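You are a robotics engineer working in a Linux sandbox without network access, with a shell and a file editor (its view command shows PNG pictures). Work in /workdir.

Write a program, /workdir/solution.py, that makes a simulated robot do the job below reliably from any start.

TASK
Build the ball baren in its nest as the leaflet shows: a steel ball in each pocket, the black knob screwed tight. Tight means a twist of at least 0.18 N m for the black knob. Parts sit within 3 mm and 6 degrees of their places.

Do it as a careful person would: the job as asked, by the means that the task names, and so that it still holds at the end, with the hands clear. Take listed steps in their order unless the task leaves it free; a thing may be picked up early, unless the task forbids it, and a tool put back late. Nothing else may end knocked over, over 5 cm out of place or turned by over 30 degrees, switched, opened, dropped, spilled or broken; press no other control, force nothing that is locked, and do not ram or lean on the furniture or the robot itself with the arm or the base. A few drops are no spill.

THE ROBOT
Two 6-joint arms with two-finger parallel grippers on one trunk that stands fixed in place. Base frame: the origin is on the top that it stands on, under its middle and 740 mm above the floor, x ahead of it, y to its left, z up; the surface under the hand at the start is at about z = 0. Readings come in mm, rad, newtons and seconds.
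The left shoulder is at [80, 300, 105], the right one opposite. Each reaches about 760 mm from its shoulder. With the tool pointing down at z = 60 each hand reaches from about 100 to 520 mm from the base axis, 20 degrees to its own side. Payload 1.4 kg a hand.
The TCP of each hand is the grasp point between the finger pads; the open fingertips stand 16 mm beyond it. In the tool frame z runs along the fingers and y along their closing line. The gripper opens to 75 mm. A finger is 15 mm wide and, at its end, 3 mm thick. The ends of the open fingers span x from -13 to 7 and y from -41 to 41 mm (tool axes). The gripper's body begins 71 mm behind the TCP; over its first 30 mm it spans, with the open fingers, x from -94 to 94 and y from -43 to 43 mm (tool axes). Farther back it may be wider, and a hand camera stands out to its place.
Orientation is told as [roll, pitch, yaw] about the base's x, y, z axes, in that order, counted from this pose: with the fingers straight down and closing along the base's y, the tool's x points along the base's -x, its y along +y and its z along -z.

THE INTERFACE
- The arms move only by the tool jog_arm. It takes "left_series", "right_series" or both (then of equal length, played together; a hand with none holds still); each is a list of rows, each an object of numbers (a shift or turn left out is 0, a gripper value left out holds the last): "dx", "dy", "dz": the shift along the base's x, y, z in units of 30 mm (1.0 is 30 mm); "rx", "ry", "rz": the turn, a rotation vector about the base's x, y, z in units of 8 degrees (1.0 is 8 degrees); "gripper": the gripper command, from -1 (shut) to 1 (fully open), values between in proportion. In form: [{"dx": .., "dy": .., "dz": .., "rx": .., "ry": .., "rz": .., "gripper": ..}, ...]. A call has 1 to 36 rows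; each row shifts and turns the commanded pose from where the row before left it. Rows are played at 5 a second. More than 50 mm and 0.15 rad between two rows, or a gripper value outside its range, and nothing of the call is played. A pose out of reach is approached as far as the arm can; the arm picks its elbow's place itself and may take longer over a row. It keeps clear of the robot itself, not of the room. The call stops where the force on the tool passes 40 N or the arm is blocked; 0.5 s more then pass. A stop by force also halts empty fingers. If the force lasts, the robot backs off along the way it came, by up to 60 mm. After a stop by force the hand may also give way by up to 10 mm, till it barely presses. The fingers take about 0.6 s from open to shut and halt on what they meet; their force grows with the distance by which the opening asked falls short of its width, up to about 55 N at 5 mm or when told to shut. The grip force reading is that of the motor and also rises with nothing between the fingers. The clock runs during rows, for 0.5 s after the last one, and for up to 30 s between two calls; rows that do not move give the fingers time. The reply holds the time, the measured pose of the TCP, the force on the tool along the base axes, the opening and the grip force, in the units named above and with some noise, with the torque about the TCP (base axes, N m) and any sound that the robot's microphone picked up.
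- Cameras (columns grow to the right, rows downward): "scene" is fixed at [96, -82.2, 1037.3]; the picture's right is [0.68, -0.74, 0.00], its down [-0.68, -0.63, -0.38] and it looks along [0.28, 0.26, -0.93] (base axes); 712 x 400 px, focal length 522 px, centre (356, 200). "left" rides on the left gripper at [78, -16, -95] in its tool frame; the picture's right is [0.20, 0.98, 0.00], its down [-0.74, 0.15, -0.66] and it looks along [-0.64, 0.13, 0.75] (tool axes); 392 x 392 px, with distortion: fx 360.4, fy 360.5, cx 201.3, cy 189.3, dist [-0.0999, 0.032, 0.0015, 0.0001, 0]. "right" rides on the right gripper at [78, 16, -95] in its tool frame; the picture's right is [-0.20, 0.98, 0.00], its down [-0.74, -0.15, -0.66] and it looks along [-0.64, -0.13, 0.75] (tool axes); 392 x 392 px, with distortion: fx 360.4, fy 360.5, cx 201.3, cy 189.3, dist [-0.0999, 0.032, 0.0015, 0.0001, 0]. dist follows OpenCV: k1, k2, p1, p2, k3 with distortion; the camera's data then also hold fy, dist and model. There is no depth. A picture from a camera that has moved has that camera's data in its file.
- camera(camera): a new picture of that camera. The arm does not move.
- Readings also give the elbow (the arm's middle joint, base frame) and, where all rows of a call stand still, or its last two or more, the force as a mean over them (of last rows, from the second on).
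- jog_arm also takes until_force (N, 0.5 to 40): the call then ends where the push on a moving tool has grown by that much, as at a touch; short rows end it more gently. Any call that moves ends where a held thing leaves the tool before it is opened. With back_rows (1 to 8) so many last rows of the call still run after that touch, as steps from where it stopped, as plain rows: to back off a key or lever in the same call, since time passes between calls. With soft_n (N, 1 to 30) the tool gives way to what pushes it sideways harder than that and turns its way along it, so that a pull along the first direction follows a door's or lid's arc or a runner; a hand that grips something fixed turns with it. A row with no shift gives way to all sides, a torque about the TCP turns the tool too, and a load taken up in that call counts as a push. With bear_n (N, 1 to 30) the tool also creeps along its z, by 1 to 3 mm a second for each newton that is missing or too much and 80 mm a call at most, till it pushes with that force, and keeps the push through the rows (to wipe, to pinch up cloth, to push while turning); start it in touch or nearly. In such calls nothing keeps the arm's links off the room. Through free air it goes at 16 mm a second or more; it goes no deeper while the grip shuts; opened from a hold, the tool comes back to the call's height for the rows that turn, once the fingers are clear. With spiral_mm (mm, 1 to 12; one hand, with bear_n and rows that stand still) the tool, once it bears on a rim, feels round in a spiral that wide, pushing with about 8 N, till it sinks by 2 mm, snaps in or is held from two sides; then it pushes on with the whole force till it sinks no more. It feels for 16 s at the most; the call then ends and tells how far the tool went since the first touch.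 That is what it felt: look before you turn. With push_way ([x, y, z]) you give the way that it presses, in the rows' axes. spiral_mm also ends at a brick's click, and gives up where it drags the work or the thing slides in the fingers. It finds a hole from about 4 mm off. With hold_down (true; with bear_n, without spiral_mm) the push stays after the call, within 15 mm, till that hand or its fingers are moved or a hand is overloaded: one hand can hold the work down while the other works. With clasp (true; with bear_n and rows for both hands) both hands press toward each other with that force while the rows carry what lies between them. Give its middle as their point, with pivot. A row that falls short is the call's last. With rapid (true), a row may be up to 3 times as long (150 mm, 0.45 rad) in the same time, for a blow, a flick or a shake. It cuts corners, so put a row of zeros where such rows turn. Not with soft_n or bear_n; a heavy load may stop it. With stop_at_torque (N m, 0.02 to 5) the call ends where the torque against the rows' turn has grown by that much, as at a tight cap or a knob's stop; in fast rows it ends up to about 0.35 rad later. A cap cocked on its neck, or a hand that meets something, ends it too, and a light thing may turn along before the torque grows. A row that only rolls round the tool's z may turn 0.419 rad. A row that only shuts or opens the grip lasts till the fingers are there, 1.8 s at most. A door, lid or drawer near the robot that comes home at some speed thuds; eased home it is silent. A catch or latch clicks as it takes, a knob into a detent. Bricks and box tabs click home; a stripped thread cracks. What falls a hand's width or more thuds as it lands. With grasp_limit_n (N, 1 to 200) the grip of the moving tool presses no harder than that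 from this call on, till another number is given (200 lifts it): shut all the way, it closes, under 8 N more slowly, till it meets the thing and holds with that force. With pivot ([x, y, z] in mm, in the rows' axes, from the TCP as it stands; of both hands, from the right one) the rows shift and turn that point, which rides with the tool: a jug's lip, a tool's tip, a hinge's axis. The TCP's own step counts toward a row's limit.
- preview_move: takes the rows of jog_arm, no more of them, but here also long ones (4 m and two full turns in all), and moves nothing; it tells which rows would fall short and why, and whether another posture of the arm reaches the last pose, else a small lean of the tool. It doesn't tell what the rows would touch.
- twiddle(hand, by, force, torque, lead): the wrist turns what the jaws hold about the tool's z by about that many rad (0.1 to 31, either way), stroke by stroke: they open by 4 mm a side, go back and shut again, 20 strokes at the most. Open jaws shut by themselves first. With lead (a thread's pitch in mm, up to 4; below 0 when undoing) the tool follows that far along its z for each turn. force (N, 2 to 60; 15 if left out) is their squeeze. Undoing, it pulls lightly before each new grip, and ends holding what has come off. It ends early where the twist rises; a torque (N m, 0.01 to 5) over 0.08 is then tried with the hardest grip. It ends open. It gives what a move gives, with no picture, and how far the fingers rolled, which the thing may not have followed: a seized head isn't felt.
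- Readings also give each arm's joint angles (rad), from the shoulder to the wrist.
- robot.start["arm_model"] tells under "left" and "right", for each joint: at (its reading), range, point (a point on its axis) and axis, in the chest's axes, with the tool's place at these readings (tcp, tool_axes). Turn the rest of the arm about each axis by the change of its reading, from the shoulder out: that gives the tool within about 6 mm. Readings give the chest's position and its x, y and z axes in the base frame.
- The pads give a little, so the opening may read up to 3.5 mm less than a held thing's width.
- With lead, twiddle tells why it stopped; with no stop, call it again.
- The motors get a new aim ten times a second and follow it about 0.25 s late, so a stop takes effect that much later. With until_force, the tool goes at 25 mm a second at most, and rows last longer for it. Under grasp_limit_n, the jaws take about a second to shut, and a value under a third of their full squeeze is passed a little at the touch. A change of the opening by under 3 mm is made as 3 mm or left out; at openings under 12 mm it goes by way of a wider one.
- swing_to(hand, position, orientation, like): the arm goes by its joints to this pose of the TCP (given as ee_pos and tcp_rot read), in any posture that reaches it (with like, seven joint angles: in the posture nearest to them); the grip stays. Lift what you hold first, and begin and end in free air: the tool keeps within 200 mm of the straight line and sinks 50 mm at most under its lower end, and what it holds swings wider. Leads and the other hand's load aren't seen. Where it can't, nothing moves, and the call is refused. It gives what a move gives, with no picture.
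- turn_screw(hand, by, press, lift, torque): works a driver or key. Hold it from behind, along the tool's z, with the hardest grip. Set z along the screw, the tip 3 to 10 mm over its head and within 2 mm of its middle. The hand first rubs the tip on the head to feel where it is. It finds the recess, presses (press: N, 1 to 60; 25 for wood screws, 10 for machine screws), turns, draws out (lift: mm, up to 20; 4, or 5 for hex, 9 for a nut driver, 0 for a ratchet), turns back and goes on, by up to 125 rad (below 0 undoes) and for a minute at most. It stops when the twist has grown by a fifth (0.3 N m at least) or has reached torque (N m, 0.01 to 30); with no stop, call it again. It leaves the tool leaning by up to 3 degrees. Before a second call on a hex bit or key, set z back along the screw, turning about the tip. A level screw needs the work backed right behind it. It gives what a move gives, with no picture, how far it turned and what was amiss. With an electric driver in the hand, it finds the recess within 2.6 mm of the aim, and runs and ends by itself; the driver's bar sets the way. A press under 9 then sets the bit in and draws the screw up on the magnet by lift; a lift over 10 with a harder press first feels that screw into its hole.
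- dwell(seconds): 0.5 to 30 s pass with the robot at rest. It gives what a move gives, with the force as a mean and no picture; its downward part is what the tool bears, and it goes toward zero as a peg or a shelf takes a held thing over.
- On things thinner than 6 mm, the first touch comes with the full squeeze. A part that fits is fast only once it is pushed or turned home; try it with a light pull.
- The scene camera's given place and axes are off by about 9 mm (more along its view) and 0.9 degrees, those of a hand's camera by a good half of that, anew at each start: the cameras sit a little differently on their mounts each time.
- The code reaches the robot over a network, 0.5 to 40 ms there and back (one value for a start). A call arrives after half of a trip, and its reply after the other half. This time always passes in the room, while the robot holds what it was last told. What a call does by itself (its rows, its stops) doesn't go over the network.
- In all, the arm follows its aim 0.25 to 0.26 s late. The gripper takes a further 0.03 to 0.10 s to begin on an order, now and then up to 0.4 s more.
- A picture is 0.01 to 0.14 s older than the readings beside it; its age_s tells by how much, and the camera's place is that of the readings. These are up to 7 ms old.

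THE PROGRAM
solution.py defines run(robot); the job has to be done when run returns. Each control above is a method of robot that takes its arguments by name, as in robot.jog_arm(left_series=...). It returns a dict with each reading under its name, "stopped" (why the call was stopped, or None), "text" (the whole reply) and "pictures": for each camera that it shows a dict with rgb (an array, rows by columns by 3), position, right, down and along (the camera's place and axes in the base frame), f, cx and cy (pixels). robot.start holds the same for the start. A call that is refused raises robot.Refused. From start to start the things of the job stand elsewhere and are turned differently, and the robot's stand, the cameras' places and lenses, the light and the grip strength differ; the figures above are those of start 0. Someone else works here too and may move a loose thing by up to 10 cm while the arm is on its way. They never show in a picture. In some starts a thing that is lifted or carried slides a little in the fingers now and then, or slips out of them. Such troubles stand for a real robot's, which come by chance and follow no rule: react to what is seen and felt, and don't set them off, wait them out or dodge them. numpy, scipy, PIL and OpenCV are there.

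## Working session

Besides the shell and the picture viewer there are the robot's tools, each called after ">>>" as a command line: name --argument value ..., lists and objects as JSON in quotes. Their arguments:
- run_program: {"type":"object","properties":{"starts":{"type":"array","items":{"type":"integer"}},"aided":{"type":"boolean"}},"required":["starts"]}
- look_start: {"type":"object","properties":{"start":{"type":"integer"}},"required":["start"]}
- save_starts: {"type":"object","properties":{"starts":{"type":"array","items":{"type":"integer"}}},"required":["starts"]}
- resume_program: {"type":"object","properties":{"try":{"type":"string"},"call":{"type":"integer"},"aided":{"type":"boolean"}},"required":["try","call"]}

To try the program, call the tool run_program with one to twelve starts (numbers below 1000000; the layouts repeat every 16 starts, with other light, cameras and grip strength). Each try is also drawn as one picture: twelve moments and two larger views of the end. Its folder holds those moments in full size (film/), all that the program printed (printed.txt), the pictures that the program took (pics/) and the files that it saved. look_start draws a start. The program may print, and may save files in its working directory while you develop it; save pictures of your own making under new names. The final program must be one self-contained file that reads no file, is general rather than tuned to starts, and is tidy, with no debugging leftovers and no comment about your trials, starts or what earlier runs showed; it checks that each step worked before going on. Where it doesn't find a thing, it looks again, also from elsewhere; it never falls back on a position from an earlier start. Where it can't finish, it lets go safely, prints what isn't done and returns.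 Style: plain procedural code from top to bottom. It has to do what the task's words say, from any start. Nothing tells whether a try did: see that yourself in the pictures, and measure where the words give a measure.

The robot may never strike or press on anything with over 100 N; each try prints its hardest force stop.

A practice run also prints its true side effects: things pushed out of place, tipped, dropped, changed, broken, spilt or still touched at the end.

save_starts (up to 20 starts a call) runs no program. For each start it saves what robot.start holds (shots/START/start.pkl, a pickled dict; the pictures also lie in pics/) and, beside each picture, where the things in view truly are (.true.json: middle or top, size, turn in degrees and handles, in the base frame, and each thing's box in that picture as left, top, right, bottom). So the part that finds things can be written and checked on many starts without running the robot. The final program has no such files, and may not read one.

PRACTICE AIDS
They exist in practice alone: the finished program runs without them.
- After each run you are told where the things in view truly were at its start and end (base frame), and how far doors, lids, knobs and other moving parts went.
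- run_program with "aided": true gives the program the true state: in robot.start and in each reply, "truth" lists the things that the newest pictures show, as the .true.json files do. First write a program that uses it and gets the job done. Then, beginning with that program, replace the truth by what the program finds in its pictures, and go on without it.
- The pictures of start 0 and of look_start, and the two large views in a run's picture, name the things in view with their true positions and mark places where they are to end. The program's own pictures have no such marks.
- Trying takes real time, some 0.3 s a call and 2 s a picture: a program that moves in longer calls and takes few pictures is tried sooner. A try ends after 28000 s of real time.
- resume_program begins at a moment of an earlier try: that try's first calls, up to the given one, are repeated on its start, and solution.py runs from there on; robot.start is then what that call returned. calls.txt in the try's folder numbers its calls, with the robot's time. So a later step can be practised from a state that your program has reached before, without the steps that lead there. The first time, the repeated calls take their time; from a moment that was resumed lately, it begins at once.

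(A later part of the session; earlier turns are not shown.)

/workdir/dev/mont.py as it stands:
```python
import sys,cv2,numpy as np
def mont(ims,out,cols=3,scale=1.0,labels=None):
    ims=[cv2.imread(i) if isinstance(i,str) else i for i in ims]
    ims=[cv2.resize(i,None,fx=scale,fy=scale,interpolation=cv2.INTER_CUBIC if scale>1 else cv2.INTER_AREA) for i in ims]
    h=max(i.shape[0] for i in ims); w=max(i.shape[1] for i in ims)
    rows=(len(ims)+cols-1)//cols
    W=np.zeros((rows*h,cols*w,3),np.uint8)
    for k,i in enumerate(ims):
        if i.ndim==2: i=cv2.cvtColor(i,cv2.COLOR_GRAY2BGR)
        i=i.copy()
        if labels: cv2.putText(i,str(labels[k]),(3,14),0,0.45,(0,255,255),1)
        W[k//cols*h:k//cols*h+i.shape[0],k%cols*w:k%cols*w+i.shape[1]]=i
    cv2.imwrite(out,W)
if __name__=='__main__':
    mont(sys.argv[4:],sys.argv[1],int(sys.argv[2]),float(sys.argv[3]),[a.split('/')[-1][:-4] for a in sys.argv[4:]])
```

```bash
cd /workdir; sed -n 1480,1800p solution.py
```

```text
def find_on_stud(job, arm, kind):
    """The part as it sits on the stud, at whatever height and tilt, or None if it is not there."""
    seat = ENTRY_AND_SEAT[kind][1]
    radius, height = PARTS[kind]['profile'].max(0)
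    ready_fingers(job, arm, max(arm['opening'], PARTS[kind]['width'] + 10))
    view = look_at(job, arm, on_stud(job, seat + height)[:3, 3], 160 + radius, yaw_of(tool_now(job, arm)), 10)
    locate_work(job, mask_part(view, kind, on_stud(job, seat)), job['mounted'])
    flat, rises = on_stud(job, seat), np.multiply.outer(np.arange(4, STUD_Z - seat + 1, 0.7), UP)
    starts = [flat, shifted(flat, rises[match(view, kind, flat, rises).argmax()])]
    fits = [best_fit(view, kind, pose, [1, 1, 2, 2, 2, 5], 2) for pose in starts]
    tried = [best_shift(view, kind, frame(upright(axis), flat[:3, 3] + lift * UP), PARTS[kind]['bore'])
             for axis in [UP] + cone(10, 8) + cone(22, 10) for lift in (3, 8, 13)]
    fits += [best_fit(view, kind, pose, [2, 2, 3, 4, 4, 4], 2) for _, pose in sorted(tried, key=lambda way: -way[0])[:3]]
    score, pose = fits[np.argmax([score + 0.05 * (i == 0) for i, (score, _) in enumerate(fits)])]
    return {'kind': kind, 'pose': pose, 'score': score} if score > 0.6 else None


def seated(job, thing):
    off = thing['pose'][:3, 3] - on_stud(job, ENTRY_AND_SEAT[thing['kind']][1] + 0.5)[:3, 3]
    return np.abs(off).max() < 3.3 and tilt_of(axis_of(thing)) < 6


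def free_spots(job, kind):
    """Places on the bare half of the board with room for a part, the handiest first."""
    x, y = grid(np.arange(-75, 106, 20), np.arange(-260, 101, 20))
    spots = place(job['plate'], np.c_[x, y, 0 * x + BOARD_Z - PLATE_Z])
    room = room_between(posts_but(job), spots) - PARTS[kind]['profile'][:, 0].max()
    reach = reach_to(screwing_arm(job), spots)
    costs = np.maximum(50 - room, 0) + 5 * np.maximum(20 - room, 0) + 0.2 * np.maximum(np.abs(reach - 260) - 70, 0)
    return spots[np.argsort(costs)], np.sort(costs)


def set_aside(job, arm, kind, grip):
    """Puts a held thing down, as upright as the grip allows, where it can be taken anew."""
    options = []
    for spot, cost in zip(*free_spots(job, kind)):
        if len(options) >= 3 and cost >= min(option[0] for option in options):
            break
        rotations = attitude(bearing(arm, spot) + SWINGS, LEANS)
        lowest = place(frame(rotations) @ grip, rim_points(kind))[..., 2].min(1)
        poses = frame(rotations, spot - (rotations @ grip[:3, 3]) * [1, 1, 0] - np.multiply.outer(lowest, UP))
        costs = hold_costs(job, arm, poses, PARTS[kind]['width'] + 14, posts_but(job)) + PLAIN_COSTS + cost
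        costs += 2 * tilt_of(rotations @ grip[:3, 2]) * (kind != 'ball')
        best = cheapest(job, arm, poses, costs, 30)
        if best is not None:
            options.append((costs[best], poses[best]))
        if len(options) >= 12:
            break
    for _, goal in sorted(options, key=lambda option: option[0]):
        if travel(job, arm, shifted(goal, 20 * UP), place(grip, rim_points(kind, 30))):
            break
    else:
        raise Trouble('there is no place to put the %s down' % kind)
    move(job, arm, shifted(goal, 3 * UP), 4, until_force=10)
    settle(job, arm, goal, 1.0, 3)
    set_opening(job, arm, PARTS[kind]['width'] + 14)
    thing = {'kind': kind, 'pose': goal @ grip, 'score': 0}
    rise(job, arm, max(top for _, top in bulk(thing)) + 15)
    job['things'].append(thing)


def put_on_stud(job, arm, kind, grip):
    """Lets a held part down on the stud; where it will not go on, it is set aside to be taken anew."""
    for _ in range(3):
        over = bring_over_stud(job, arm, kind, grip)
        if over is None or slide_on(job, arm, kind, *over):
            return
        grip = over[0]
        move(job, arm, at_height(tool_now(job, arm), grip, OVER_STUD), 4)
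    set_aside(job, arm, kind, grip)


def mount(job, kind):
    """Puts a part on the stud and sees that it has gone all the way down."""
    for _ in range(10):
        taken = fetch(job, kind, lambda arm: stud_costs(job, arm, kind))
        if taken is not None:
            put_on_stud(job, taken[0], kind, taken[1])
        thing = None if loose(job, kind) else find_on_stud(job, taken[0] if taken else nearest_arm(job), kind)
        if thing is not None and seated(job, thing):
            job['mounted'].append(kind)
            job['stack'] += bulk(thing)
            return
        job['things'] += [thing] * (thing is not None)
    raise Trouble('the %s is not on the stud' % kind)


# ---------------------------------------------------------------- the knob

WRIST_LAG = 2.5
TIGHT = 0.6


def about_axis(pose, point, angles):
    """The pose turned clockwise by these angles (degrees) about the vertical through a point."""
    rotations = turn(np.multiply.outer(-rad(angles), UP))
    return frame(rotations, point - rotations @ point) @ pose


def longest_stroke(job, arm, grip, height):
    """The tool pose from which the knob, held like this at this height, can be turned farthest, and how far."""
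    spot = on_stud(job, height)[:3, 3]
    square = frame(origin=spot) @ inv(grip)
    poses = about_axis(square, spot, yaw_of(square) - bearing(arm, spot) + np.arange(-105, 106, 5))
    usable = hold_costs(job, arm, poses, 66, posts_but(job, job), (0, 6)) < 12
    runs = [np.argmin(np.r_[usable[first:], False]) for first in range(len(poses))]
    return poses[np.argmax(runs)], 5.0 * (max(runs) - 1)


def twist(job, arm, grip, angle, pace, shift=0 * UP, **options):
    """Turns the hand clockwise about the knob's axis, by pace degrees a row; tells why it stopped, if it did."""
    now, count = tool_now(job, arm), int(np.ceil(abs(angle) / pace))
    pivot = (now @ grip)[:3, 3] + WRIST_LAG * np.sign(angle) * now[:3, 1]
    way = [joints_now(job, arm)]
    for goal in shifted(about_axis(now, pivot, np.arange(1, count + 1) * angle / count), shift):
        way.append(solve(arm, goal, way[-1], margin=0.02)[0])
    return follow(job, arm, np.array(way), 1, **options)


def head_start(job, arm):
    """The shift that makes up for the wrist's trailing at the start of a clockwise turn."""
    return -WRIST_LAG * tool_now(job, arm)[:3, 1]


def off_tip(job, arm, grip):
    """How far the knob that rests on the stud's tip is from its middle."""
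    eye, knob = ((tool_now(job, arm) @ pose)[:3, 3] for pose in (camera_mount(arm), grip))
    return (eye + (knob - eye) * (STUD_Z - 0.3 - eye[2]) / (knob[2] - eye[2]) - job['plate'][:3, 3]) * [1, 1, 0]


def cover_in_sight(job, arm, grip, lifts):
    """Where the cover under the held knob is, in the camera's axes."""
    view = mask_part(look(job, arm), 'knob', tool_now(job, arm) @ grip)
    fits = [best_fit(view, 'cover', on_stud(job, ENTRY_AND_SEAT['cover'][1] + lift), [3, 3, 3, 1, 1, 1], 3) for lift in lifts]
    return (inv(view['pose']) @ max(fits, key=lambda fit: fit[0])[1])[:3, 3]


def thread_holds(job, arm, grip):
    """Pulls lightly on the knob and sees whether the work comes along."""
    before, low, pull = cover_in_sight(job, arm, grip, [0]), underside(job, arm, grip), 0.0
    while underside(job, arm, grip) < low + 2.5 and pull < 16:
        step = 3.0 if push_now(job, arm) > 4 else 1.5
        play(job, arm, [{'dz': step / 30}, {}])
        pull += step
    lift = underside(job, arm, grip) - low
    slip = norm(cover_in_sight(job, arm, grip, [0, lift]) - before)
    play(job, arm, [{'dz': -pull / 90}] * 3 + [{}])
    return lift > 2 and slip < 0.45 * lift


def start_thread(job, arm, grip):
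    """Turns the knob on the stud's tip, steering it to the middle, till the thread takes; tells whether it did."""
    goal, span = longest_stroke(job, arm, grip, STUD_Z)
    if span < 72:
        return False
    travel(job, arm, at_height(goal, grip, OVER_STUD), place(grip, rim_points('knob', 30)))
    grip = line_up(job, arm, 'knob', grip, goal)
    dab(job, arm, 0, -off_axis(job, arm, 'knob', grip), underside(job, arm, grip) - STUD_Z + 4)
    turned = 0
    for aim in (0, 1.2, -1.2, 0, 2, -2, 0.6, -0.6):
        if turned + 36 > span:
            twist(job, arm, grip, -turned, 8)
            turned = 0
        for _ in range(3):
            if not holding(job, arm, 'knob'):
                return False
            grip = measure_grip(job, arm, 'knob', grip)
            steer = aim * tool_now(job, arm)[:3, 0] * [1, 1, 0] - off_tip(job, arm, grip)
            press = np.clip((push_now(job, arm) - 8) / 4, -1.5, 1.5) * UP
            twist(job, arm, grip, 12, 4, 0.8 * steer + press + head_start(job, arm) * (turned == 0))
            turned += 12
        if thread_holds(job, arm, grip):
            return True
    twist(job, arm, grip, -turned, 8)
    return False


def sight_knob(job, arm, guess):
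    """The knob's pose on the stud, from a picture between the open fingers; None if it is not there."""
    view = look(job, arm)
    locate_work(job, mask_part(view, 'knob', guess), STACK[:-1])
    flat = shifted(guess, (job['plate'][:3, 3] - guess[:3, 3]) * [1, 1, 0])
    rises = np.multiply.outer(np.arange(-4, 4.1, 0.5), UP)
    start = shifted(flat, rises[match(view, 'knob', flat, rises).argmax()])
    score, pose = best_fit(view, 'knob', start, [0.3, 0.3, 2, 0.3, 0.3, 8], 2)
    return pose if score > 0.6 else None


def plan_stroke(job, knob):
    """The arm, its grip on two flats of the knob and the angle through which it can then turn it."""
    plans = []
    for arm, lean in ((arm, lean) for arm in job['arms'] for lean in (6.0, 13.0, 20.0)):
        square = holds_on({'kind': 'knob', 'pose': knob}, np.degrees(np.arctan2(knob[1, 0], knob[0, 0])), lean)
        start, span = longest_stroke(job, arm, inv(square) @ knob, knob[2, 3])
        lost = (yaw_of(start) - yaw_of(square)) % 30
        hold = about_axis(start, start[:3, 3] + start[:3, :3] @ (inv(square) @ knob)[:3, 3], lost)
        plans.append((span - lean - 60 * arm['parked'], arm, inv(hold) @ knob, span - lost))
    return max(plans, key=lambda plan: plan[0])[1:]


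def torque_now(job, arm):
    return job['reply'][arm['name'] + '_ft_torque'][2]


def stroke(job, arm, grip, span):
    """Turns the gripped knob, slowly once it resists; tells whether it has become tight."""
    first = yaw_of(tool_now(job, arm))
    if not twist(job, arm, grip, span, 6, head_start(job, arm) - UP, stop_at_torque=0.25):
        return torque_now(job, arm) > TIGHT
    for _ in range(10):
        if (first - yaw_of(tool_now(job, arm)) + 20) % 360 > span + 20:
            return False
        twist(job, arm, grip, 4, 2)
        if torque_now(job, arm) > TIGHT:
            return True
    return False


def screw_down(job, knob):
    """Turns the knob stroke by stroke till it is tight on the collar."""
    for count in range(40):
        if count > 8 and knob[2, 3] > STUD_Z - 2:
            job['things'].append({'kind': 'knob', 'pose': knob, 'score': 0})
            return False
        arm, grip, span = plan_stroke(job, knob)
        set_opening(job, arm, 66)
        travel(job, arm, knob @ inv(grip))
        seen = sight_knob(job, arm, knob)
        if seen is None:
            return False
        knob = shifted(knob, seen[:3, 3] - knob[:3, 3])
        settle(job, arm, knob @ inv(grip), 1.0, 3)
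        squeeze(job, arm, 30)
        first = yaw_of(tool_now(job, arm))
        tight = stroke(job, arm, grip, span)
        knob = about_axis(knob, knob[:3, 3], first - yaw_of(tool_now(job, arm)))
        set_opening(job, arm, 66)
        if tight and knob[2, 3] < ENTRY_AND_SEAT['knob'][1] + 2.5:
            return True
    return False


def start_knob(job):
    """Fetches the knob and starts it on the stud's thread; returns its pose there, or None."""
    taken = fetch(job, 'knob', lambda arm: stud_costs(job, arm, 'knob'))
    over = None if taken is None else bring_over_stud(job, taken[0], 'knob', taken[1])
    if over is None:
        return None
    arm, grip = taken[0], over[0]
    if start_thread(job, arm, grip):
        knob = frame(turn(rad(yaw_of(tool_now(job, arm))) * UP), on_stud(job, STUD_Z - 1)[:3, 3])
        set_opening(job, arm, 66)
        return knob
    if holding(job, arm, 'knob'):
        rise(job, arm, OVER_STUD + 16)
        set_aside(job, arm, 'knob', grip)
    return None


def fit_knob(job):
    """Starts the knob on the stud's thread and screws it tight."""
    work, knob = job['stack'], None
    for _ in range(12):
        if knob is None:
            job['stack'] = work
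            knob = start_knob(job)
        job['stack'] = work + bulk({'kind': 'knob', 'pose': on_stud(job, STUD_Z)})
        if knob is not None and screw_down(job, knob):
            return job['mounted'].append('knob')
        thing, knob = None if loose(job, 'knob') else find_on_stud(job, nearest_arm(job), 'knob'), None
        if thing is not None and tilt_of(axis_of(thing)) < 6:
            knob = frame(turn(np.arctan2(thing['pose'][1, 0], thing['pose'][0, 0]) * UP), thing['pose'][:3, 3])
        elif thing is not None:
            job['things'].append(thing)
    raise Trouble('the knob is not screwed tight')


# ---------------------------------------------------------------- the job

def new_job(robot):
    return {'robot': robot, 'reply': robot.start, 'arms': [make_arm(robot.start, name) for name in ('left', 'right')],
            'plate': None, 'board': None, 'stack': [(68, PLATE_Z + 5), (10, STUD_Z)], 'filled': np.zeros(len(POCKETS), bool),
            'mounted': [], 'things': [], 'not_found_at': [], 'failed_holds': [], 'surveys': 0}


def let_go(job, arm):
    """Puts down what the hand still holds."""
    if arm['load'] is None or not holding(job, arm, arm['load'][0]):
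        return
    rise(job, arm, OVER_STUD + 30)
    try:
        set_aside(job, arm, *arm['load'])
    except Trouble:
        move(job, arm, at_height(tool_now(job, arm), arm['load'][1], TABLE_Z), 4, until_force=10)
        set_opening(job, arm, 75)


def run(robot):
    job = new_job(robot)
    try:
        for arm in job['arms']:
            park(job, arm)
        take_stock(job, get_bearings(job))
        fill_pockets(job)
        for kind in STACK[:-1]:
            mount(job, kind)
        fit_knob(job)
        print('The ball baren is built and its knob is tight.')
    except (Trouble, robot.Refused) as trouble:
        missing = ['balls'] * (not job['filled'].all()) + STACK[len(job['mounted']):]
        print('Stopped: %s. Not in place: %s.' % (trouble, ', '.join(missing)))
    for arm in sorted(job['arms'], key=lambda arm: arm['parked']):
        let_go(job, arm)
        park(job, arm)
```

>>> run_program --starts '[34,37,40,44,45,46,47,32]'

```text
start 34: the program ran to its end; ended at 827 s after 567 calls; force stops 0; side effects: none; picture: runs/033_start34/film.png
truly, at the start (base frame, mm): steel ball middle [178.0, 200.0, 17.0], turned -80.0 degrees; steel ball middle [117.0, 179.0, 8.0], turned 28.0 degrees; steel ball middle [219.0, 290.0, 17.0], turned -55.0 degrees; steel ball middle [338.0, 377.0, 17.0], turned 120.0 degrees; steel ball middle [333.0, 415.0, 17.0], turned 13.0 degrees; steel ball middle [404.0, 345.0, 17.0], turned -114.0 degrees; steel ball middle [399.0, 403.0, 17.0], turned -112.0 degrees; white thrust disc middle [371.0, 180.0, 16.0], turned -95.0 degrees; red cushion ring middle [244.0, 442.0, 11.0], turned -66.0 degrees; beech cover middle [339.0, -61.0, 28.0], turned -173.0 degrees; brass collar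 middle [136.0, -36.0, 13.0], turned -166.0 degrees; black knob middle [192.0, -116.0, 25.0], turned -141.0 degrees; yellow t-shirt middle [372.0, -397.0, 35.0], its own corners (two of the hem, then the upper outer ends) [[295.0, -404.0, 5.0], [367.0, -395.0, 6.0], [423.0, -498.0, 5.0], [318.0, -322.0, 5.0]], the middle of its top edge [458.0, -421.0, 9.0], 21% lying open; washing tub middle [370.0, -410.0, 43.0], turned -90.0 degrees; ball baren leaflet middle [545.0, 95.0, 133.0], turned -91.0 degrees; baren work board middle [275.0, 90.0, 10.0], turned -90.0 degrees
truly, at the end (base frame, mm): beech cover middle [251.0, 91.0, 41.0], turned -164.0 degrees; brass collar middle [250.0, 91.0, 64.0], turned -149.0 degrees; black knob middle [250.0, 90.0, 83.0], turned -101.0 degrees; yellow t-shirt middle [372.0, -397.0, 35.0], its own corners (two of the hem, then the upper outer ends) [[295.0, -404.0, 5.0], [367.0, -395.0, 6.0], [423.0, -498.0, 5.0], [318.0, -322.0, 5.0]], the middle of its top edge [458.0, -421.0, 9.0], 21% lying open; washing tub middle [370.0, -410.0, 43.0], turned -90.0 degrees; ball plate middle [250.0, 90.0, 44.0], turned -92.0 degrees; baren work board middle [275.0, 90.0, 10.0], turned -90.0 degrees; ball baren leaflet middle [545.0, 95.0, 133.0], turned -91.0 degrees
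The ball baren is built and its knob is tight.

start 37: the program ran to its end; ended at 1640 s after 1095 calls; force stops 0; side effects: none; picture: runs/033_start37/film.png
truly, at the start (base frame, mm): steel ball middle [238.0, -10.0, 17.0], turned 146.0 degrees; steel ball middle [293.0, -23.0, 17.0], turned -157.0 degrees; steel ball middle [224.0, 135.0, 8.0], turned -159.0 degrees; steel ball middle [306.0, 122.0, 17.0], turned 154.0 degrees; steel ball middle [446.0, 187.0, 17.0], turned 169.0 degrees; steel ball middle [342.0, 159.0, 17.0], turned 115.0 degrees; steel ball middle [368.0, 213.0, 17.0], turned 85.0 degrees; steel ball middle [469.0, 238.0, 8.0], turned 139.0 degrees; white thrust disc middle [470.0, -86.0, 16.0], turned -70.0 degrees; red cushion ring middle [508.0, 177.0, 14.0], turned 40.0 degrees; beech cover middle [453.0, -266.0, 28.0], turned 134.0 degrees; brass collar middle [269.0, -123.0, 13.0], turned -80.0 degrees; black knob middle [167.0, -181.0, 16.0], turned 2.0 degrees; ball plate middle [350.0, -110.0, 44.0], turned -90.0 degrees; baren work board middle [375.0, -110.0, 10.0], turned -90.0 degrees; ball baren leaflet middle [638.0, -110.0, 133.0], turned -90.0 degrees
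truly, at the end (base frame, mm): steel ball middle [238.0, -732.0, 8.0], turned -146.0 degrees; steel ball middle [351.0, -79.0, 20.0], turned -138.0 degrees; steel ball middle [384.0, -112.0, 20.0], turned 36.0 degrees; steel ball middle [351.0, -145.0, 20.0], turned 66.0 degrees; steel ball middle [374.0, -135.0, 20.0], turned -157.0 degrees; steel ball middle [374.0, -89.0, 20.0], turned 119.0 degrees; steel ball middle [328.0, -88.0, 20.0], turned 24.0 degrees; steel ball middle [318.0, -112.0, 20.0], turned -54.0 degrees; white thrust disc middle [474.0, -85.0, 16.0], turned -71.0 degrees; red cushion ring middle [510.0, 173.0, 14.0], turned 40.0 degrees; beech cover middle [387.0, -246.0, 28.0], turned 132.0 degrees; brass collar middle [270.0, -125.0, 13.0], turned -80.0 degrees; black knob middle [167.0, -182.0, 16.0], turned 1.0 degrees; ball plate middle [351.0, -112.0, 44.0], turned -90.0 degrees; baren work board middle [376.0, -112.0, 10.0], turned -90.0 degrees; yellow t-shirt middle [472.0, -597.0, 35.0], its own corners (two of the hem, then the upper outer ends) [[395.0, -604.0, 5.0], [467.0, -595.0, 6.0], [523.0, -698.0, 5.0], [418.0, -522.0, 5.0]], the middle of its top edge [558.0, -621.0, 9.0], 21% lying open
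Stopped: 1 pockets are still empty. Not in place: balls, disc, ring, cover, collar, knob.

start 40: the program ran to its end; ended at 805 s after 464 calls; force stops 0; side effects: none; picture: runs/033_start40/film.png
truly, at the start (base frame, mm): steel ball middle [290.0, 115.0, 17.0], turned -90.0 degrees; steel ball middle [252.0, 218.0, 17.0], turned 180.0 degrees; steel ball middle [309.0, 215.0, 17.0], turned 75.0 degrees; steel ball middle [345.0, 347.0, 8.0], turned 102.0 degrees; steel ball middle [249.0, 179.0, 17.0], turned 165.0 degrees; steel ball middle [374.0, 268.0, 17.0], turned 36.0 degrees; steel ball middle [474.0, 324.0, 17.0], turned -158.0 degrees; white thrust disc middle [467.0, 144.0, 16.0], turned -45.0 degrees; red cushion ring middle [508.0, 254.0, 14.0], turned 52.0 degrees; beech cover middle [458.0, -203.0, 28.0], turned 65.0 degrees; brass collar middle [299.0, -187.0, 13.0], turned -139.0 degrees; black knob middle [125.0, -107.0, 16.0], turned -158.0 degrees; yellow t-shirt middle [472.0, -497.0, 35.0], its own corners (two of the hem, then the upper outer ends) [[395.0, -504.0, 5.0], [467.0, -495.0, 6.0], [523.0, -598.0, 5.0], [418.0, -422.0, 5.0]], the middle of its top edge [558.0, -521.0, 9.0], 21% lying open; washing tub middle [470.0, -510.0, 43.0], turned -90.0 degrees; ball plate middle [350.0, -10.0, 44.0], turned -90.0 degrees; baren work board middle [375.0, -10.0, 10.0], turned -90.0 degrees
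truly, at the end (base frame, mm): steel ball middle [316.0, -9.0, 20.0], turned 117.0 degrees; steel ball middle [327.0, 14.0, 20.0], turned 149.0 degrees; white thrust disc middle [349.0, -10.0, 35.0], turned -76.0 degrees; red cushion ring middle [348.0, -10.0, 37.0], turned 0.0 degrees; beech cover middle [349.0, -10.0, 41.0], turned 92.0 degrees; brass collar middle [349.0, -9.0, 64.0], turned -106.0 degrees; black knob middle [349.0, -10.0, 83.0], turned -110.0 degrees; yellow t-shirt middle [472.0, -497.0, 35.0], its own corners (two of the hem, then the upper outer ends) [[395.0, -504.0, 5.0], [467.0, -495.0, 6.0], [523.0, -598.0, 5.0], [418.0, -422.0, 5.0]], the middle of its top edge [558.0, -521.0, 9.0], 21% lying open; washing tub middle [470.0, -510.0, 43.0], turned -90.0 degrees; ball plate middle [349.0, -10.0, 44.0], turned -92.0 degrees; baren work board middle [374.0, -10.0, 10.0], turned -90.0 degrees
The ball baren is built and its knob is tight.

start 44: the program ran to its end; ended at 872 s after 486 calls; force stops 0; side effects: none; picture: runs/033_start44/film.png
truly, at the start (base frame, mm): steel ball middle [204.0, 8.0, 8.0], turned 53.0 degrees; steel ball middle [187.0, 74.0, 8.0], turned -123.0 degrees; steel ball middle [290.0, 111.0, 17.0], turned -90.0 degrees; steel ball middle [237.0, 121.0, 17.0], turned 176.0 degrees; steel ball middle [454.0, 189.0, 17.0], turned -93.0 degrees; steel ball middle [266.0, 81.0, 17.0], turned 96.0 degrees; steel ball middle [341.0, 216.0, 17.0], turned -67.0 degrees; white thrust disc middle [393.0, 26.0, 16.0], turned -155.0 degrees; red cushion ring middle [434.0, 254.0, 9.0], turned -179.0 degrees; beech cover middle [460.0, -305.0, 28.0], turned 2.0 degrees; brass collar middle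 [331.0, -220.0, 13.0], turned -27.0 degrees; black knob middle [220.0, -312.0, 16.0], turned 0.0 degrees; ball plate middle [350.0, -110.0, 44.0], turned -90.0 degrees; baren work board middle [375.0, -110.0, 10.0], turned -90.0 degrees; ball baren leaflet middle [641.0, -167.0, 133.0], turned -88.0 degrees; yellow t-shirt middle [472.0, -597.0, 35.0], its own corners (two of the hem, then the upper outer ends) [[395.0, -604.0, 5.0], [467.0, -595.0, 6.0], [523.0, -698.0, 5.0], [418.0, -522.0, 5.0]], the middle of its top edge [558.0, -621.0, 9.0], 21% lying open
truly, at the end (base frame, mm): steel ball middle [352.0, -77.0, 20.0], turned -107.0 degrees; steel ball middle [318.0, -109.0, 20.0], turned -180.0 degrees; steel ball middle [328.0, -86.0, 20.0], turned -102.0 degrees; white thrust disc middle [351.0, -110.0, 35.0], turned -168.0 degrees; red cushion ring middle [350.0, -110.0, 37.0], turned -157.0 degrees; beech cover middle [352.0, -109.0, 41.0], turned 60.0 degrees; brass collar middle [351.0, -110.0, 64.0], turned -24.0 degrees; black knob middle [351.0, -110.0, 83.0], turned 99.0 degrees; ball plate middle [351.0, -110.0, 44.0], turned -92.0 degrees; baren work board middle [376.0, -110.0, 10.0], turned -90.0 degrees; yellow t-shirt middle [472.0, -597.0, 35.0], its own corners (two of the hem, then the upper outer ends) [[395.0, -604.0, 5.0], [467.0, -595.0, 6.0], [523.0, -698.0, 5.0], [418.0, -522.0, 5.0]], the middle of its top edge [558.0, -621.0, 9.0], 21% lying open; washing tub middle [470.0, -610.0, 43.0], turned -90.0 degrees
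The ball baren is built and its knob is tight.

start 45: the program ran to its end; ended at 849 s after 473 calls; force stops 0; side effects: none; picture: runs/033_start45/film.png
truly, at the start (base frame, mm): steel ball middle [198.0, 12.0, 8.0], turned 126.0 degrees; steel ball middle [283.0, -12.0, 17.0], turned 91.0 degrees; steel ball middle [317.0, 127.0, 17.0], turned 5.0 degrees; steel ball middle [242.0, 143.0, 17.0], turned 52.0 degrees; steel ball middle [244.0, -37.0, 17.0], turned -53.0 degrees; steel ball middle [441.0, 259.0, 8.0], turned -21.0 degrees; steel ball middle [344.0, 200.0, 17.0], turned 127.0 degrees; steel ball middle [236.0, 82.0, 17.0], turned 158.0 degrees; white thrust disc middle [441.0, 78.0, 16.0], turned 138.0 degrees; red cushion ring middle [428.0, 189.0, 14.0], turned 71.0 degrees; beech cover middle [458.0, -298.0, 28.0], turned 88.0 degrees; brass collar middle [242.0, -259.0, 13.0], turned 72.0 degrees; black knob middle [312.0, -264.0, 25.0], turned 107.0 degrees; ball plate middle [350.0, -110.0, 44.0], turned -90.0 degrees; baren work board middle [375.0, -110.0, 10.0], turned -90.0 degrees; yellow t-shirt middle [472.0, -597.0, 35.0], its own corners (two of the hem, then the upper outer ends) [[395.0, -604.0, 5.0], [467.0, -595.0, 6.0], [523.0, -698.0, 5.0], [418.0, -522.0, 5.0]], the middle of its top edge [558.0, -621.0, 9.0], 21% lying open
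truly, at the end (base frame, mm): steel ball middle [351.0, -77.0, 20.0], turned 100.0 degrees; steel ball middle [317.0, -109.0, 20.0], turned -62.0 degrees; steel ball middle [327.0, -86.0, 20.0], turned 29.0 degrees; white thrust disc middle [350.0, -110.0, 35.0], turned 103.0 degrees; red cushion ring middle [350.0, -110.0, 37.0], turned 26.0 degrees; beech cover middle [350.0, -110.0, 41.0], turned 115.0 degrees; black knob middle [350.0, -110.0, 83.0], turned -151.0 degrees; ball plate middle [350.0, -110.0, 44.0], turned -92.0 degrees; yellow t-shirt middle [472.0, -597.0, 35.0], its own corners (two of the hem, then the upper outer ends) [[395.0, -604.0, 5.0], [467.0, -595.0, 6.0], [523.0, -698.0, 5.0], [418.0, -522.0, 5.0]], the middle of its top edge [558.0, -621.0, 9.0], 21% lying open; baren work board middle [375.0, -110.0, 10.0], turned -90.0 degrees; washing tub middle [470.0, -610.0, 43.0], turned -90.0 degrees
The ball baren is built and its knob is tight.

start 46: the program ran to its end; ended at 893 s after 506 calls; force stops 0; side effects: none; picture: runs/033_start46/film.png
truly, at the start (base frame, mm): steel ball middle [254.0, 17.0, 17.0], turned -168.0 degrees; steel ball middle [282.0, -16.0, 17.0], turned -97.0 degrees; steel ball middle [241.0, 100.0, 17.0], turned 46.0 degrees; steel ball middle [235.0, 159.0, 17.0], turned 34.0 degrees; steel ball middle [331.0, 83.0, 17.0], turned -141.0 degrees; steel ball middle [402.0, 124.0, 17.0], turned 37.0 degrees; steel ball middle [329.0, 171.0, 17.0], turned 134.0 degrees; steel ball middle [467.0, 134.0, 17.0], turned -95.0 degrees; white thrust disc middle [476.0, -72.0, 16.0], turned 11.0 degrees; red cushion ring middle [364.0, 233.0, 13.0], turned -157.0 degrees; beech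 cover middle [442.0, -334.0, 28.0], turned -90.0 degrees; brass collar middle [262.0, -295.0, 13.0], turned -12.0 degrees; black knob middle [342.0, -258.0, 25.0], turned -115.0 degrees; ball plate middle [350.0, -110.0, 44.0], turned -90.0 degrees; baren work board middle [375.0, -110.0, 10.0], turned -90.0 degrees; ball baren leaflet middle [638.0, -110.0, 133.0], turned -90.0 degrees
truly, at the end (base frame, mm): steel ball middle [351.0, -77.0, 20.0], turned -100.0 degrees; steel ball middle [317.0, -109.0, 20.0], turned -118.0 degrees; steel ball middle [327.0, -86.0, 20.0], turned -9.0 degrees; white thrust disc middle [349.0, -110.0, 35.0], turned -2.0 degrees; red cushion ring middle [350.0, -110.0, 37.0], turned 105.0 degrees; beech cover middle [349.0, -109.0, 41.0], turned -62.0 degrees; black knob middle [350.0, -110.0, 83.0], turned -11.0 degrees; ball plate middle [350.0, -110.0, 44.0], turned -92.0 degrees; baren work board middle [375.0, -110.0, 10.0], turned -90.0 degrees; yellow t-shirt middle [472.0, -597.0, 35.0], its own corners (two of the hem, then the upper outer ends) [[395.0, -604.0, 5.0], [467.0, -595.0, 6.0], [523.0, -698.0, 5.0], [418.0, -522.0, 5.0]], the middle of its top edge [558.0, -621.0, 9.0], 21% lying open; washing tub middle [470.0, -610.0, 43.0], turned -90.0 degrees
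The ball baren is built and its knob is tight.

start 47: the program ran to its end; ended at 1377 s after 1002 calls; force stops 0; side effects: none; picture: runs/033_start47/film.png
truly, at the start (base frame, mm): steel ball middle [214.0, 71.0, 17.0], turned -157.0 degrees; steel ball middle [207.0, 144.0, 17.0], turned -89.0 degrees; steel ball middle [240.0, 209.0, 17.0], turned -90.0 degrees; steel ball middle [477.0, 203.0, 8.0], turned 154.0 degrees; steel ball middle [421.0, 196.0, 17.0], turned -164.0 degrees; steel ball middle [268.0, 49.0, 17.0], turned -44.0 degrees; steel ball middle [293.0, 226.0, 17.0], turned -130.0 degrees; white thrust disc middle [344.0, 80.0, 16.0], turned -96.0 degrees; red cushion ring middle [287.0, 301.0, 10.0], turned 117.0 degrees; beech cover middle [405.0, -281.0, 28.0], turned 160.0 degrees; black knob middle [121.0, -147.0, 16.0], turned 33.0 degrees; baren work board middle [325.0, -60.0, 10.0], turned -90.0 degrees; ball plate middle [300.0, -60.0, 44.0], turned -90.0 degrees; washing tub middle [420.0, -560.0, 43.0], turned -90.0 degrees; ball baren leaflet middle [588.0, -60.0, 133.0], turned -90.0 degrees
truly, at the end (base frame, mm): steel ball middle [327.0, -38.0, 25.0], turned -87.0 degrees; steel ball middle [336.0, -61.0, 24.0], turned -109.0 degrees; steel ball middle [303.0, -94.0, 24.0], turned -58.0 degrees; steel ball middle [280.0, -84.0, 24.0], turned -165.0 degrees; steel ball middle [673.0, 204.0, 8.0], turned 114.0 degrees; steel ball middle [304.0, -28.0, 25.0], turned -42.0 degrees; steel ball middle [270.0, -61.0, 24.0], turned -104.0 degrees; steel ball middle [280.0, -37.0, 25.0], turned 85.0 degrees; white thrust disc middle [349.0, 78.0, 23.0], turned -97.0 degrees; red cushion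 ring middle [289.0, 302.0, 5.0], turned 123.0 degrees; beech cover middle [406.0, -284.0, 29.0], turned 159.0 degrees; brass collar middle [221.0, -309.0, 14.0], turned 72.0 degrees; black knob middle [121.0, -147.0, 16.0], turned 33.0 degrees; yellow t-shirt middle [422.0, -547.0, 35.0], its own corners (two of the hem, then the upper outer ends) [[345.0, -554.0, 5.0], [417.0, -545.0, 6.0], [473.0, -648.0, 5.0], [368.0, -472.0, 5.0]], the middle of its top edge [508.0, -571.0, 9.0], 21% lying open; washing tub middle [420.0, -560.0, 43.0], turned -90.0 degrees; ball plate middle [303.0, -61.0, 49.0], turned -90.0 degrees
Stopped: 1 pockets are still empty. Not in place: balls, disc, ring, cover, collar, knob.

start 32: the program ran to its end; ended at 971 s after 529 calls; force stops 0; side effects: none; picture: runs/033_start32/film.png
truly, at the start (base frame, mm): steel ball middle [224.0, 239.0, 8.0], turned -55.0 degrees; steel ball middle [290.0, 263.0, 17.0], turned -90.0 degrees; steel ball middle [322.0, 314.0, 17.0], turned -113.0 degrees; steel ball middle [251.0, 285.0, 17.0], turned 150.0 degrees; steel ball middle [323.0, 203.0, 17.0], turned -148.0 degrees; steel ball middle [373.0, 342.0, 17.0], turned 34.0 degrees; steel ball middle [374.0, 446.0, 8.0], turned -168.0 degrees; steel ball middle [392.0, 378.0, 17.0], turned 176.0 degrees; white thrust disc middle [441.0, 199.0, 16.0], turned 177.0 degrees; red cushion ring middle [432.0, 452.0, 10.0], turned 104.0 degrees; beech cover middle [446.0, -120.0, 28.0], turned -117.0 degrees; brass collar middle [215.0, -45.0, 4.0], turned 78.0 degrees; black knob middle [157.0, 135.0, 16.0], turned -71.0 degrees; yellow t-shirt middle [472.0, -397.0, 35.0], its own corners (two of the hem, then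 the upper outer ends) [[395.0, -404.0, 5.0], [467.0, -395.0, 6.0], [523.0, -498.0, 5.0], [418.0, -322.0, 5.0]], the middle of its top edge [558.0, -421.0, 9.0], 21% lying open; washing tub middle [470.0, -410.0, 43.0], turned -90.0 degrees; ball plate middle [350.0, 90.0, 44.0], turned -90.0 degrees
truly, at the end (base frame, mm): beech cover middle [351.0, 90.0, 41.0], turned -97.0 degrees; brass collar middle [351.0, 90.0, 64.0], turned 35.0 degrees; black knob middle [350.0, 90.0, 83.0], turned 169.0 degrees; yellow t-shirt middle [472.0, -397.0, 35.0], its own corners (two of the hem, then the upper outer ends) [[395.0, -404.0, 5.0], [467.0, -395.0, 6.0], [523.0, -498.0, 5.0], [418.0, -322.0, 5.0]], the middle of its top edge [558.0, -421.0, 9.0], 21% lying open; washing tub middle [470.0, -410.0, 43.0], turned -90.0 degrees; ball plate middle [350.0, 90.0, 44.0], turned -92.0 degrees; baren work board middle [375.0, 90.0, 10.0], turned -90.0 degrees
The ball baren is built and its knob is tight.
```

```bash
cd /workdir; cat dev/t18.py; cat dev/t28.py; cat dev/t39.py; cat dev/t40.py; ls runs/033_start47 | head; head -5 runs/033_start47/calls.txt | cut -c1-300
```

```text
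from harness import *
from main import *
from mont import mont
def calls(D,a,b):
  for i,(k,kw,r) in list(enumerate(D['calls']))[a:b]:
    if k=='jog_arm':
        h='left' if 'left_series' in kw else 'right'; rows=kw[h+'_series']; print(i,h[0],'%.1f'%r['time_s'],len(rows),np.array([sum(x.get(a,0) for x in rows)*30 for a in('dx','dy','dz')]),np.array(r[h+'_ee_pos']),np.array(r[h+'_force']),r[h+'_grip_width'],r[h+'_finger_force'],r['stopped'],[x for x in r if ' ' in x and x[:4] not in('left','righ','ches')])
    else: print(i,k)
if __name__=='__main__':
  D=load(sys.argv[1]); V=[v for v in D['views'] if v['tag'][0]=='hover cover']
  calls(D,V[0]['call']-1,V[0]['call']+8)
  mont([draw(view_of(D,x),[],1) for x in D['views']],'/tmp/m.png',5,0.8)
from t18 import *
run=sys.argv[1]; want=[int(x) for x in sys.argv[2].split(',')]
D=load(run); ims=[]
for v in D['views']:
    if v['call'] in want:
        ims.append(draw(view_of(D,v),[],1,gamma=.8)[:330])
mont(ims,'/tmp/m.png',4,1.0,want)
"""summary of runs: board moves, dabs, odd events"""
from t18 import *
import glob,re
for run in sys.argv[1:]:
  for p in sorted(glob.glob('../runs/%s*/rec.pkl'%run)):
    D=pickle.load(open(p,'rb')); L=open(p.replace('rec.pkl','log.txt')).read(); last=None; out=[]
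    for v in D['views']:
        b=[t['centre'][:2] for t in v['truth'] or [] if t['name']=='baren work board']
        if b and (last is None or norm(np.subtract(b[0],last))>1.5): out.append((v['call'],v['tag'][1][-2],b[0])); last=b[0]
    print(p.split('/')[2],len(D['calls']),'dabs',re.findall(r'find_hole (\w+) \w+ \w+ n(\d+)',L),'pulls',L.count('thread_holds'),'strokes',L.count(' stroke '),re.findall(r'stroke .* True (t\S+)',L),'board',out[1:],'grasps',L.count('grasp ball'))
    for i,(k,kw,r) in enumerate(D['calls']):
        odd=[x for x in r if ' ' in x and not x.startswith(('left_','right_','chest','stops so','stopped in','left joints','right joints','hardest'))]
        if odd: print('   ',i,odd,[r[x] for x in odd if r[x]])
from t18 import *
D=load(sys.argv[1])
seen={}
for i,(k,kw,r) in enumerate([('s',0,D['start'])]+D['calls']):
    for t in r.get('truth') or []:
        key=(t['name'],tuple(np.round(np.array(t['centre'])/4).astype(int)))
        if not any(n==t['name'] and norm(np.subtract(c,t['centre']))<3 for n,c in seen):
            seen[(t['name'],tuple(t['centre']))]=i
for (n,c),i in seen.items():
    if len(sys.argv)<3 or sys.argv[2] in n: print(i,n,c)
calls.txt
film
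film.png
pics
printed.txt
solution.py
1 2.4 s jog_arm
2 4.7 s jog_arm
3 8.7 s jog_arm
4 8.7 s camera
5 10.9 s jog_arm
```

View /workdir/runs/033_start47/film.png

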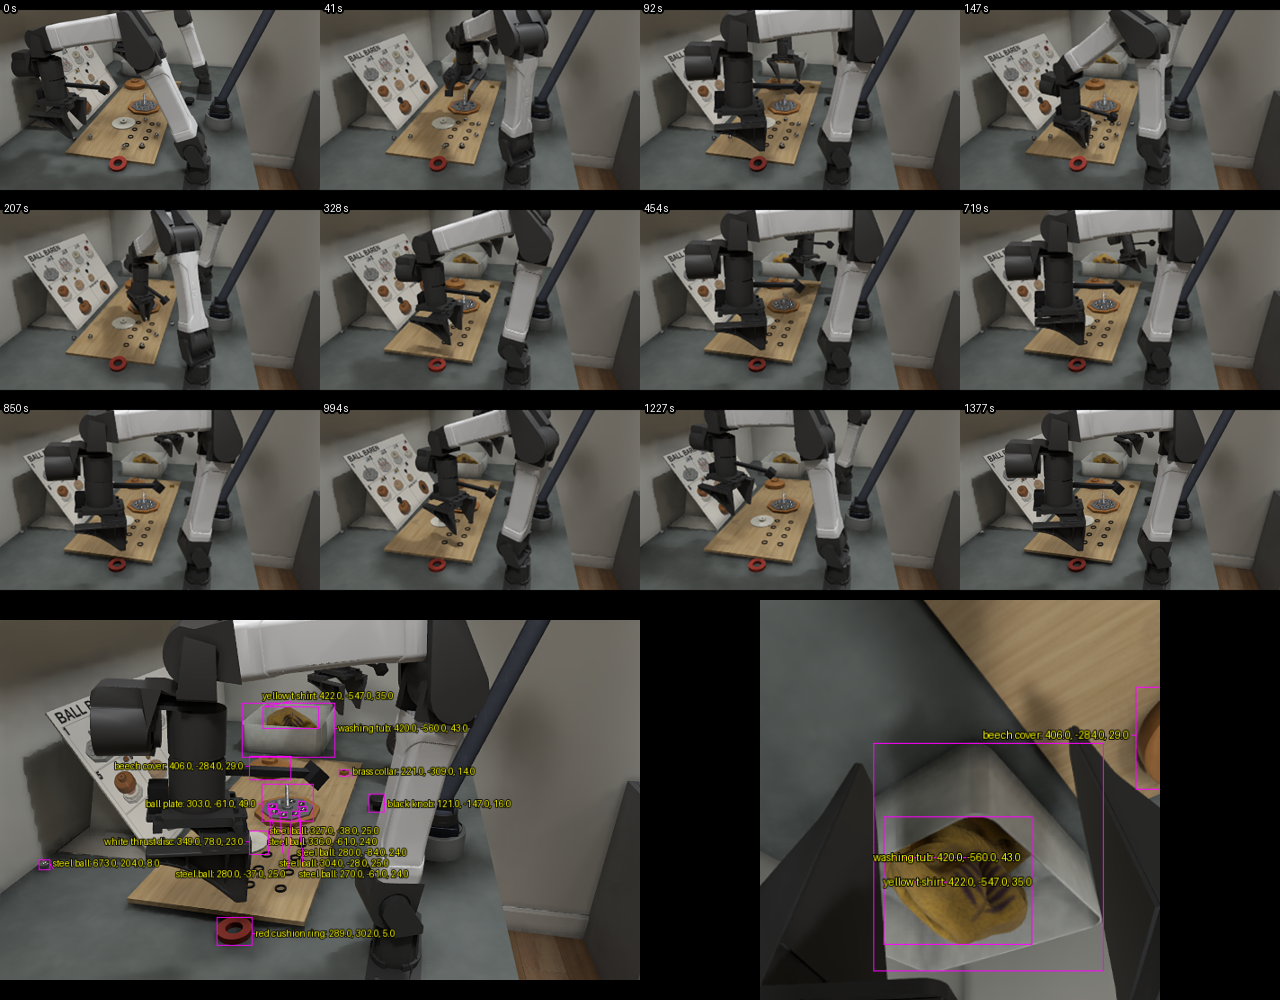

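```bash
cd /workdir; ls runs/033_start47/pics | head -8; ls runs/033_start47/pics | wc -l; ls runs/033_start47/pics | grep png | tr '\n' ' ' | cut -c1-2500; cat dev/stub.py; cat dev/exp12.py; cat dev/mont.py; cat dev/devlog.py
```

```text
000_left.json
000_left.png
000_right.json
000_right.png
000_scene.json
000_scene.png
005_left.json
005_left.png
750
000_left.png 000_right.png 000_scene.png 005_left.png 007_left.png 009_left.png 012_left.png 016_right.png 018_right.png 020_right.png 023_right.png 027_left.png 029_left.png 031_left.png 034_left.png 036_left.png 039_left.png 041_left.png 045_left.png 048_left.png 050_left.png 053_left.png 055_left.png 057_left.png 060_left.png 064_right.png 066_right.png 069_right.png 071_right.png 074_right.png 076_right.png 079_right.png 081_right.png 083_right.png 086_right.png 088_right.png 091_right.png 093_right.png 095_right.png 1001_right.png 1004_right.png 1006_right.png 1008_right.png 100_left.png 1010_right.png 1012_right.png 1014_right.png 1016_right.png 1018_right.png 1020_right.png 1022_right.png 1024_right.png 1026_right.png 1028_right.png 1030_right.png 1033_left.png 1035_left.png 1037_left.png 1039_left.png 1041_left.png 1043_left.png 1045_left.png 1047_left.png 1049_left.png 1051_left.png 1053_left.png 1055_left.png 1058_left.png 1060_left.png 120_left.png 125_left.png 141_left.png 145_left.png 160_left.png 194_left.png 239_left.png 246_left.png 263_left.png 268_left.png 270_left.png 272_left.png 274_left.png 277_left.png 280_left.png 282_left.png 284_left.png 286_left.png 288_left.png 290_left.png 292_left.png 294_left.png 297_left.png 299_left.png 301_left.png 303_left.png 305_left.png 307_left.png 311_right.png 313_right.png 315_right.png 317_right.png 319_right.png 321_right.png 323_right.png 325_right.png 327_right.png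 329_right.png 332_right.png 334_right.png 344_right.png 359_right.png 362_right.png 364_right.png 378_right.png 381_right.png 383_right.png 385_right.png 388_right.png 390_right.png 392_right.png 394_right.png 396_right.png 398_right.png 400_right.png 402_right.png 404_right.png 406_right.png 410_left.png 412_left.png 414_left.png 416_left.png 418_left.png 420_left.png 422_left.png 424_left.png 426_left.png 428_left.png 430_left.png 432_left.png 437_right.png 456_right.png 459_right.png 462_right.png 464_right.png 466_right.png 468_right.png 470_right.png 472_right.png 474_right.png 476_right.png 479_right.png 481_right.png 483_right.png 485_right.png 487_right.png 489_right.png 492_left.png 494_left.png 496_left.png 498_left.png 500_left.png 502_left.png 505_left.png 507_left.png 509_left.png 511_left.png 513_left.png 515_left.png 558_left.png 560_left.png 562_left.png 564_left.png 566_left.png 568_left.png 570_left.png 572_left.png 574_left.png 576_left.png 578_left.png 580_left.png 582_left.png 584_left.png 588_right.png 590_right
import sys; sys.path.insert(0,'/workdir/dev')
import harness, exp15
def run(robot): harness.record(robot, exp15.go)
from devlog import *
def after(name,label):
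    f=getattr(M,name)
    def g(job,*a):
        r=f(job,*a); mark(job,label(*a)); return r
    setattr(M,name,g)
after('fill_pockets',lambda:'balls'); after('mount',lambda k:k)
_ts=M.take_stock
def ts(job,v):
    _ts(job,v)
    if job['surveys']==0: mark(job,'found')
M.take_stock=ts
def go(R): M.run(R)
import sys,cv2,numpy as np
def mont(ims,out,cols=3,scale=1.0,labels=None):
    ims=[cv2.imread(i) if isinstance(i,str) else i for i in ims]
    ims=[cv2.resize(i,None,fx=scale,fy=scale,interpolation=cv2.INTER_CUBIC if scale>1 else cv2.INTER_AREA) for i in ims]
    h=max(i.shape[0] for i in ims); w=max(i.shape[1] for i in ims)
    rows=(len(ims)+cols-1)//cols
    W=np.zeros((rows*h,cols*w,3),np.uint8)
    for k,i in enumerate(ims):
        if i.ndim==2: i=cv2.cvtColor(i,cv2.COLOR_GRAY2BGR)
        i=i.copy()
        if labels: cv2.putText(i,str(labels[k]),(3,14),0,0.45,(0,255,255),1)
        W[k//cols*h:k//cols*h+i.shape[0],k%cols*w:k%cols*w+i.shape[1]]=i
    cv2.imwrite(out,W)
if __name__=='__main__':
    mont(sys.argv[4:],sys.argv[1],int(sys.argv[2]),float(sys.argv[3]),[a.split('/')[-1][:-4] for a in sys.argv[4:]])
"""Development only: prints what the steps do."""
from harness import *
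from main import *
def tr(job,name):
    R=job['robot']
    P=[t for t in R.all if t['name']=='ball plate']
    if not P or not R.truth: return ''
    T=job['plate']@inv(frame(origin=[*P[0]['centre'][:2],23]))
    return [(place(T,[t['centre']])[0],t['tilt']) for t in R.truth if t['name'].endswith(name)]
def near(job,th):
    L=tr(job,th['kind'])
    if not L: return ''
    c,t=min(L,key=lambda x:norm(x[0]-middle_of(th))); return 'err %s t%d'%(middle_of(th)-c,t)
def th(t): return None if t is None else '%s %s t%.0f s%.2f'%(t['kind'],middle_of(t).round().astype(int),np.degrees(np.arccos(axis_of(t)[2])),t.get('score',0))
LOG=[]
def wrap(name,fn,loud=lambda r,*a:False):
    f=getattr(M,name)
    def g(*a,**k):
        r=f(*a,**k)
        try:
            m=fn(r,*a,**k); job=a[0]; line='%d %s %s'%(job['robot'].base+len(job['robot'].calls),name,m)
            if m is not None:
                open('log.txt','a').write(line+'\n')
                if loud(r,*a): print(line)
        except Exception as e: print('log error',name,e)
        return r
    setattr(M,name,g)
def ww(job,arm): return width_now(job,arm)
def dg(g0,g): d=inv(g0)@g; return '%s %s'%(g[:3,3]-g0[:3,3],np.degrees(turn_vector(d[:3,:3])))
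wrap('take_stock',lambda r,job,v:'; '.join(th(t) for t in job['things']),lambda r,job,v:job['surveys']>0 and 0)
wrap('look_again',lambda r,job:[t['kind'] for t in job['things']],lambda *a:True)
wrap('fit_arm',lambda r,job,arm,s:'%s n%d %.2f %s'%(arm['name'],len(arm['plate_views']),r,arm['errors'][:6]) if len(arm['plate_views'])>3 else None,lambda r,*a:r>1.2)
wrap('examine',lambda r,job,arm,t,y,l:'%s %s %s %s'%(arm['name'],r,th(t),near(job,t)),lambda r,*a:not r)
wrap('grasp',lambda r,job,arm,t,h:'%s %s w%.1f'%(t['kind'],None if r is None else r[:3,3],ww(job,arm)),lambda r,*a:r is None)
wrap('play',lambda r,job,arm,rows,**k:(r[:75] if r else None) or ([x for x in job['reply'] if 'reach' in x or 'leant' in x or 'heard' in x or 'sound' in x] or None),lambda r,*a:not r or 'left the' in r or 'changed by as' not in r and 'sank' not in r and 'torque grew' not in r)
wrap('read_pockets',lambda r,job,v:''.join('-' if not s else 'o' if f else '.' for s,f in zip(r,job['filled']))+' %s'%(job['plate'][:2,3],))
wrap('measure_grip',lambda r,job,arm,k,g:'%s %s'%(k,None if r is None else dg(g,r)),lambda r,job,arm,k,g:r is None or norm(r[:3,3]-g[:3,3])>3)
wrap('slide_on',lambda r,job,arm,k,g,G:'%s %s'%(k,r),lambda r,*a:not r)
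wrap('find_on_stud',lambda r,job,arm,k:'%s %s %s'%(th(r),None if r is None else r['pose'][:3,3]-job['plate'][:3,3]*[1,1,0],'' if r is None else near(job,r)),lambda r,job,*a:r is None or not seated(job,r))
_settle=M.settle
def settle2(job,arm,g,tol=.6,*a):
    R=job['robot']; n=len(R.calls); r=_settle(job,arm,g,tol,*a); open('settle.txt','a').write('%d %s %.1f %d %.2f\n'%(R.base+n,arm['name'],tol,len(R.calls)-n,r)); return r
M.settle=settle2
wrap('settle',lambda r,job,arm,g,tol=.6,*a:'%.1f'%r if r>tol*1.5 else None)
wrap('set_aside',lambda r,job,arm,k,g:'%s %s'%(arm['name'],th(job['things'][-1])),lambda *a:True)
wrap('dab',lambda r,job,arm,l,sh,d:None if not d else 'off %s z%.1f'%((tool_now(job,arm)@arm['load'][1])[:2,3]-job['plate'][:2,3],underside(job,arm,arm['load'][1])))
wrap('find_hole',lambda r,job,arm,k,g:'%s %s %s'%(k,arm['name'],r))
wrap('find_hole',lambda r,job,arm,k,g:None if r else k+' FAILED',lambda r,*a:not r)
def tk(job): return [(t['centre'],t['yaw'],t['tilt']) for t in job['robot'].truth or [] if t['name'] in('black knob','ball plate')]
wrap('thread_holds',lambda r,job,arm,g:'%s %s'%(r,tk(job)))
wrap('start_thread',lambda r,job,arm,g:'%s %s'%(arm['name'],r),lambda r,*a:not r)
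wrap('sight_knob',lambda r,job,arm,g:'%s %s'%(None if r is None else r[:3,3],tk(job)),lambda r,*a:r is None)
wrap('stroke',lambda r,job,arm,g,s:'%s %.0f %s t%.2f f%s'%(arm['name'],s,r,torque_now(job,arm),job['reply'][arm['name']+'_force']))
wrap('plan_hold',lambda r,job,t,o:None if r is None else '%s %s yaw %.0f lean %.0f roll %.0f'%(t['kind'],r[0]['name'],*r[1:]))
```

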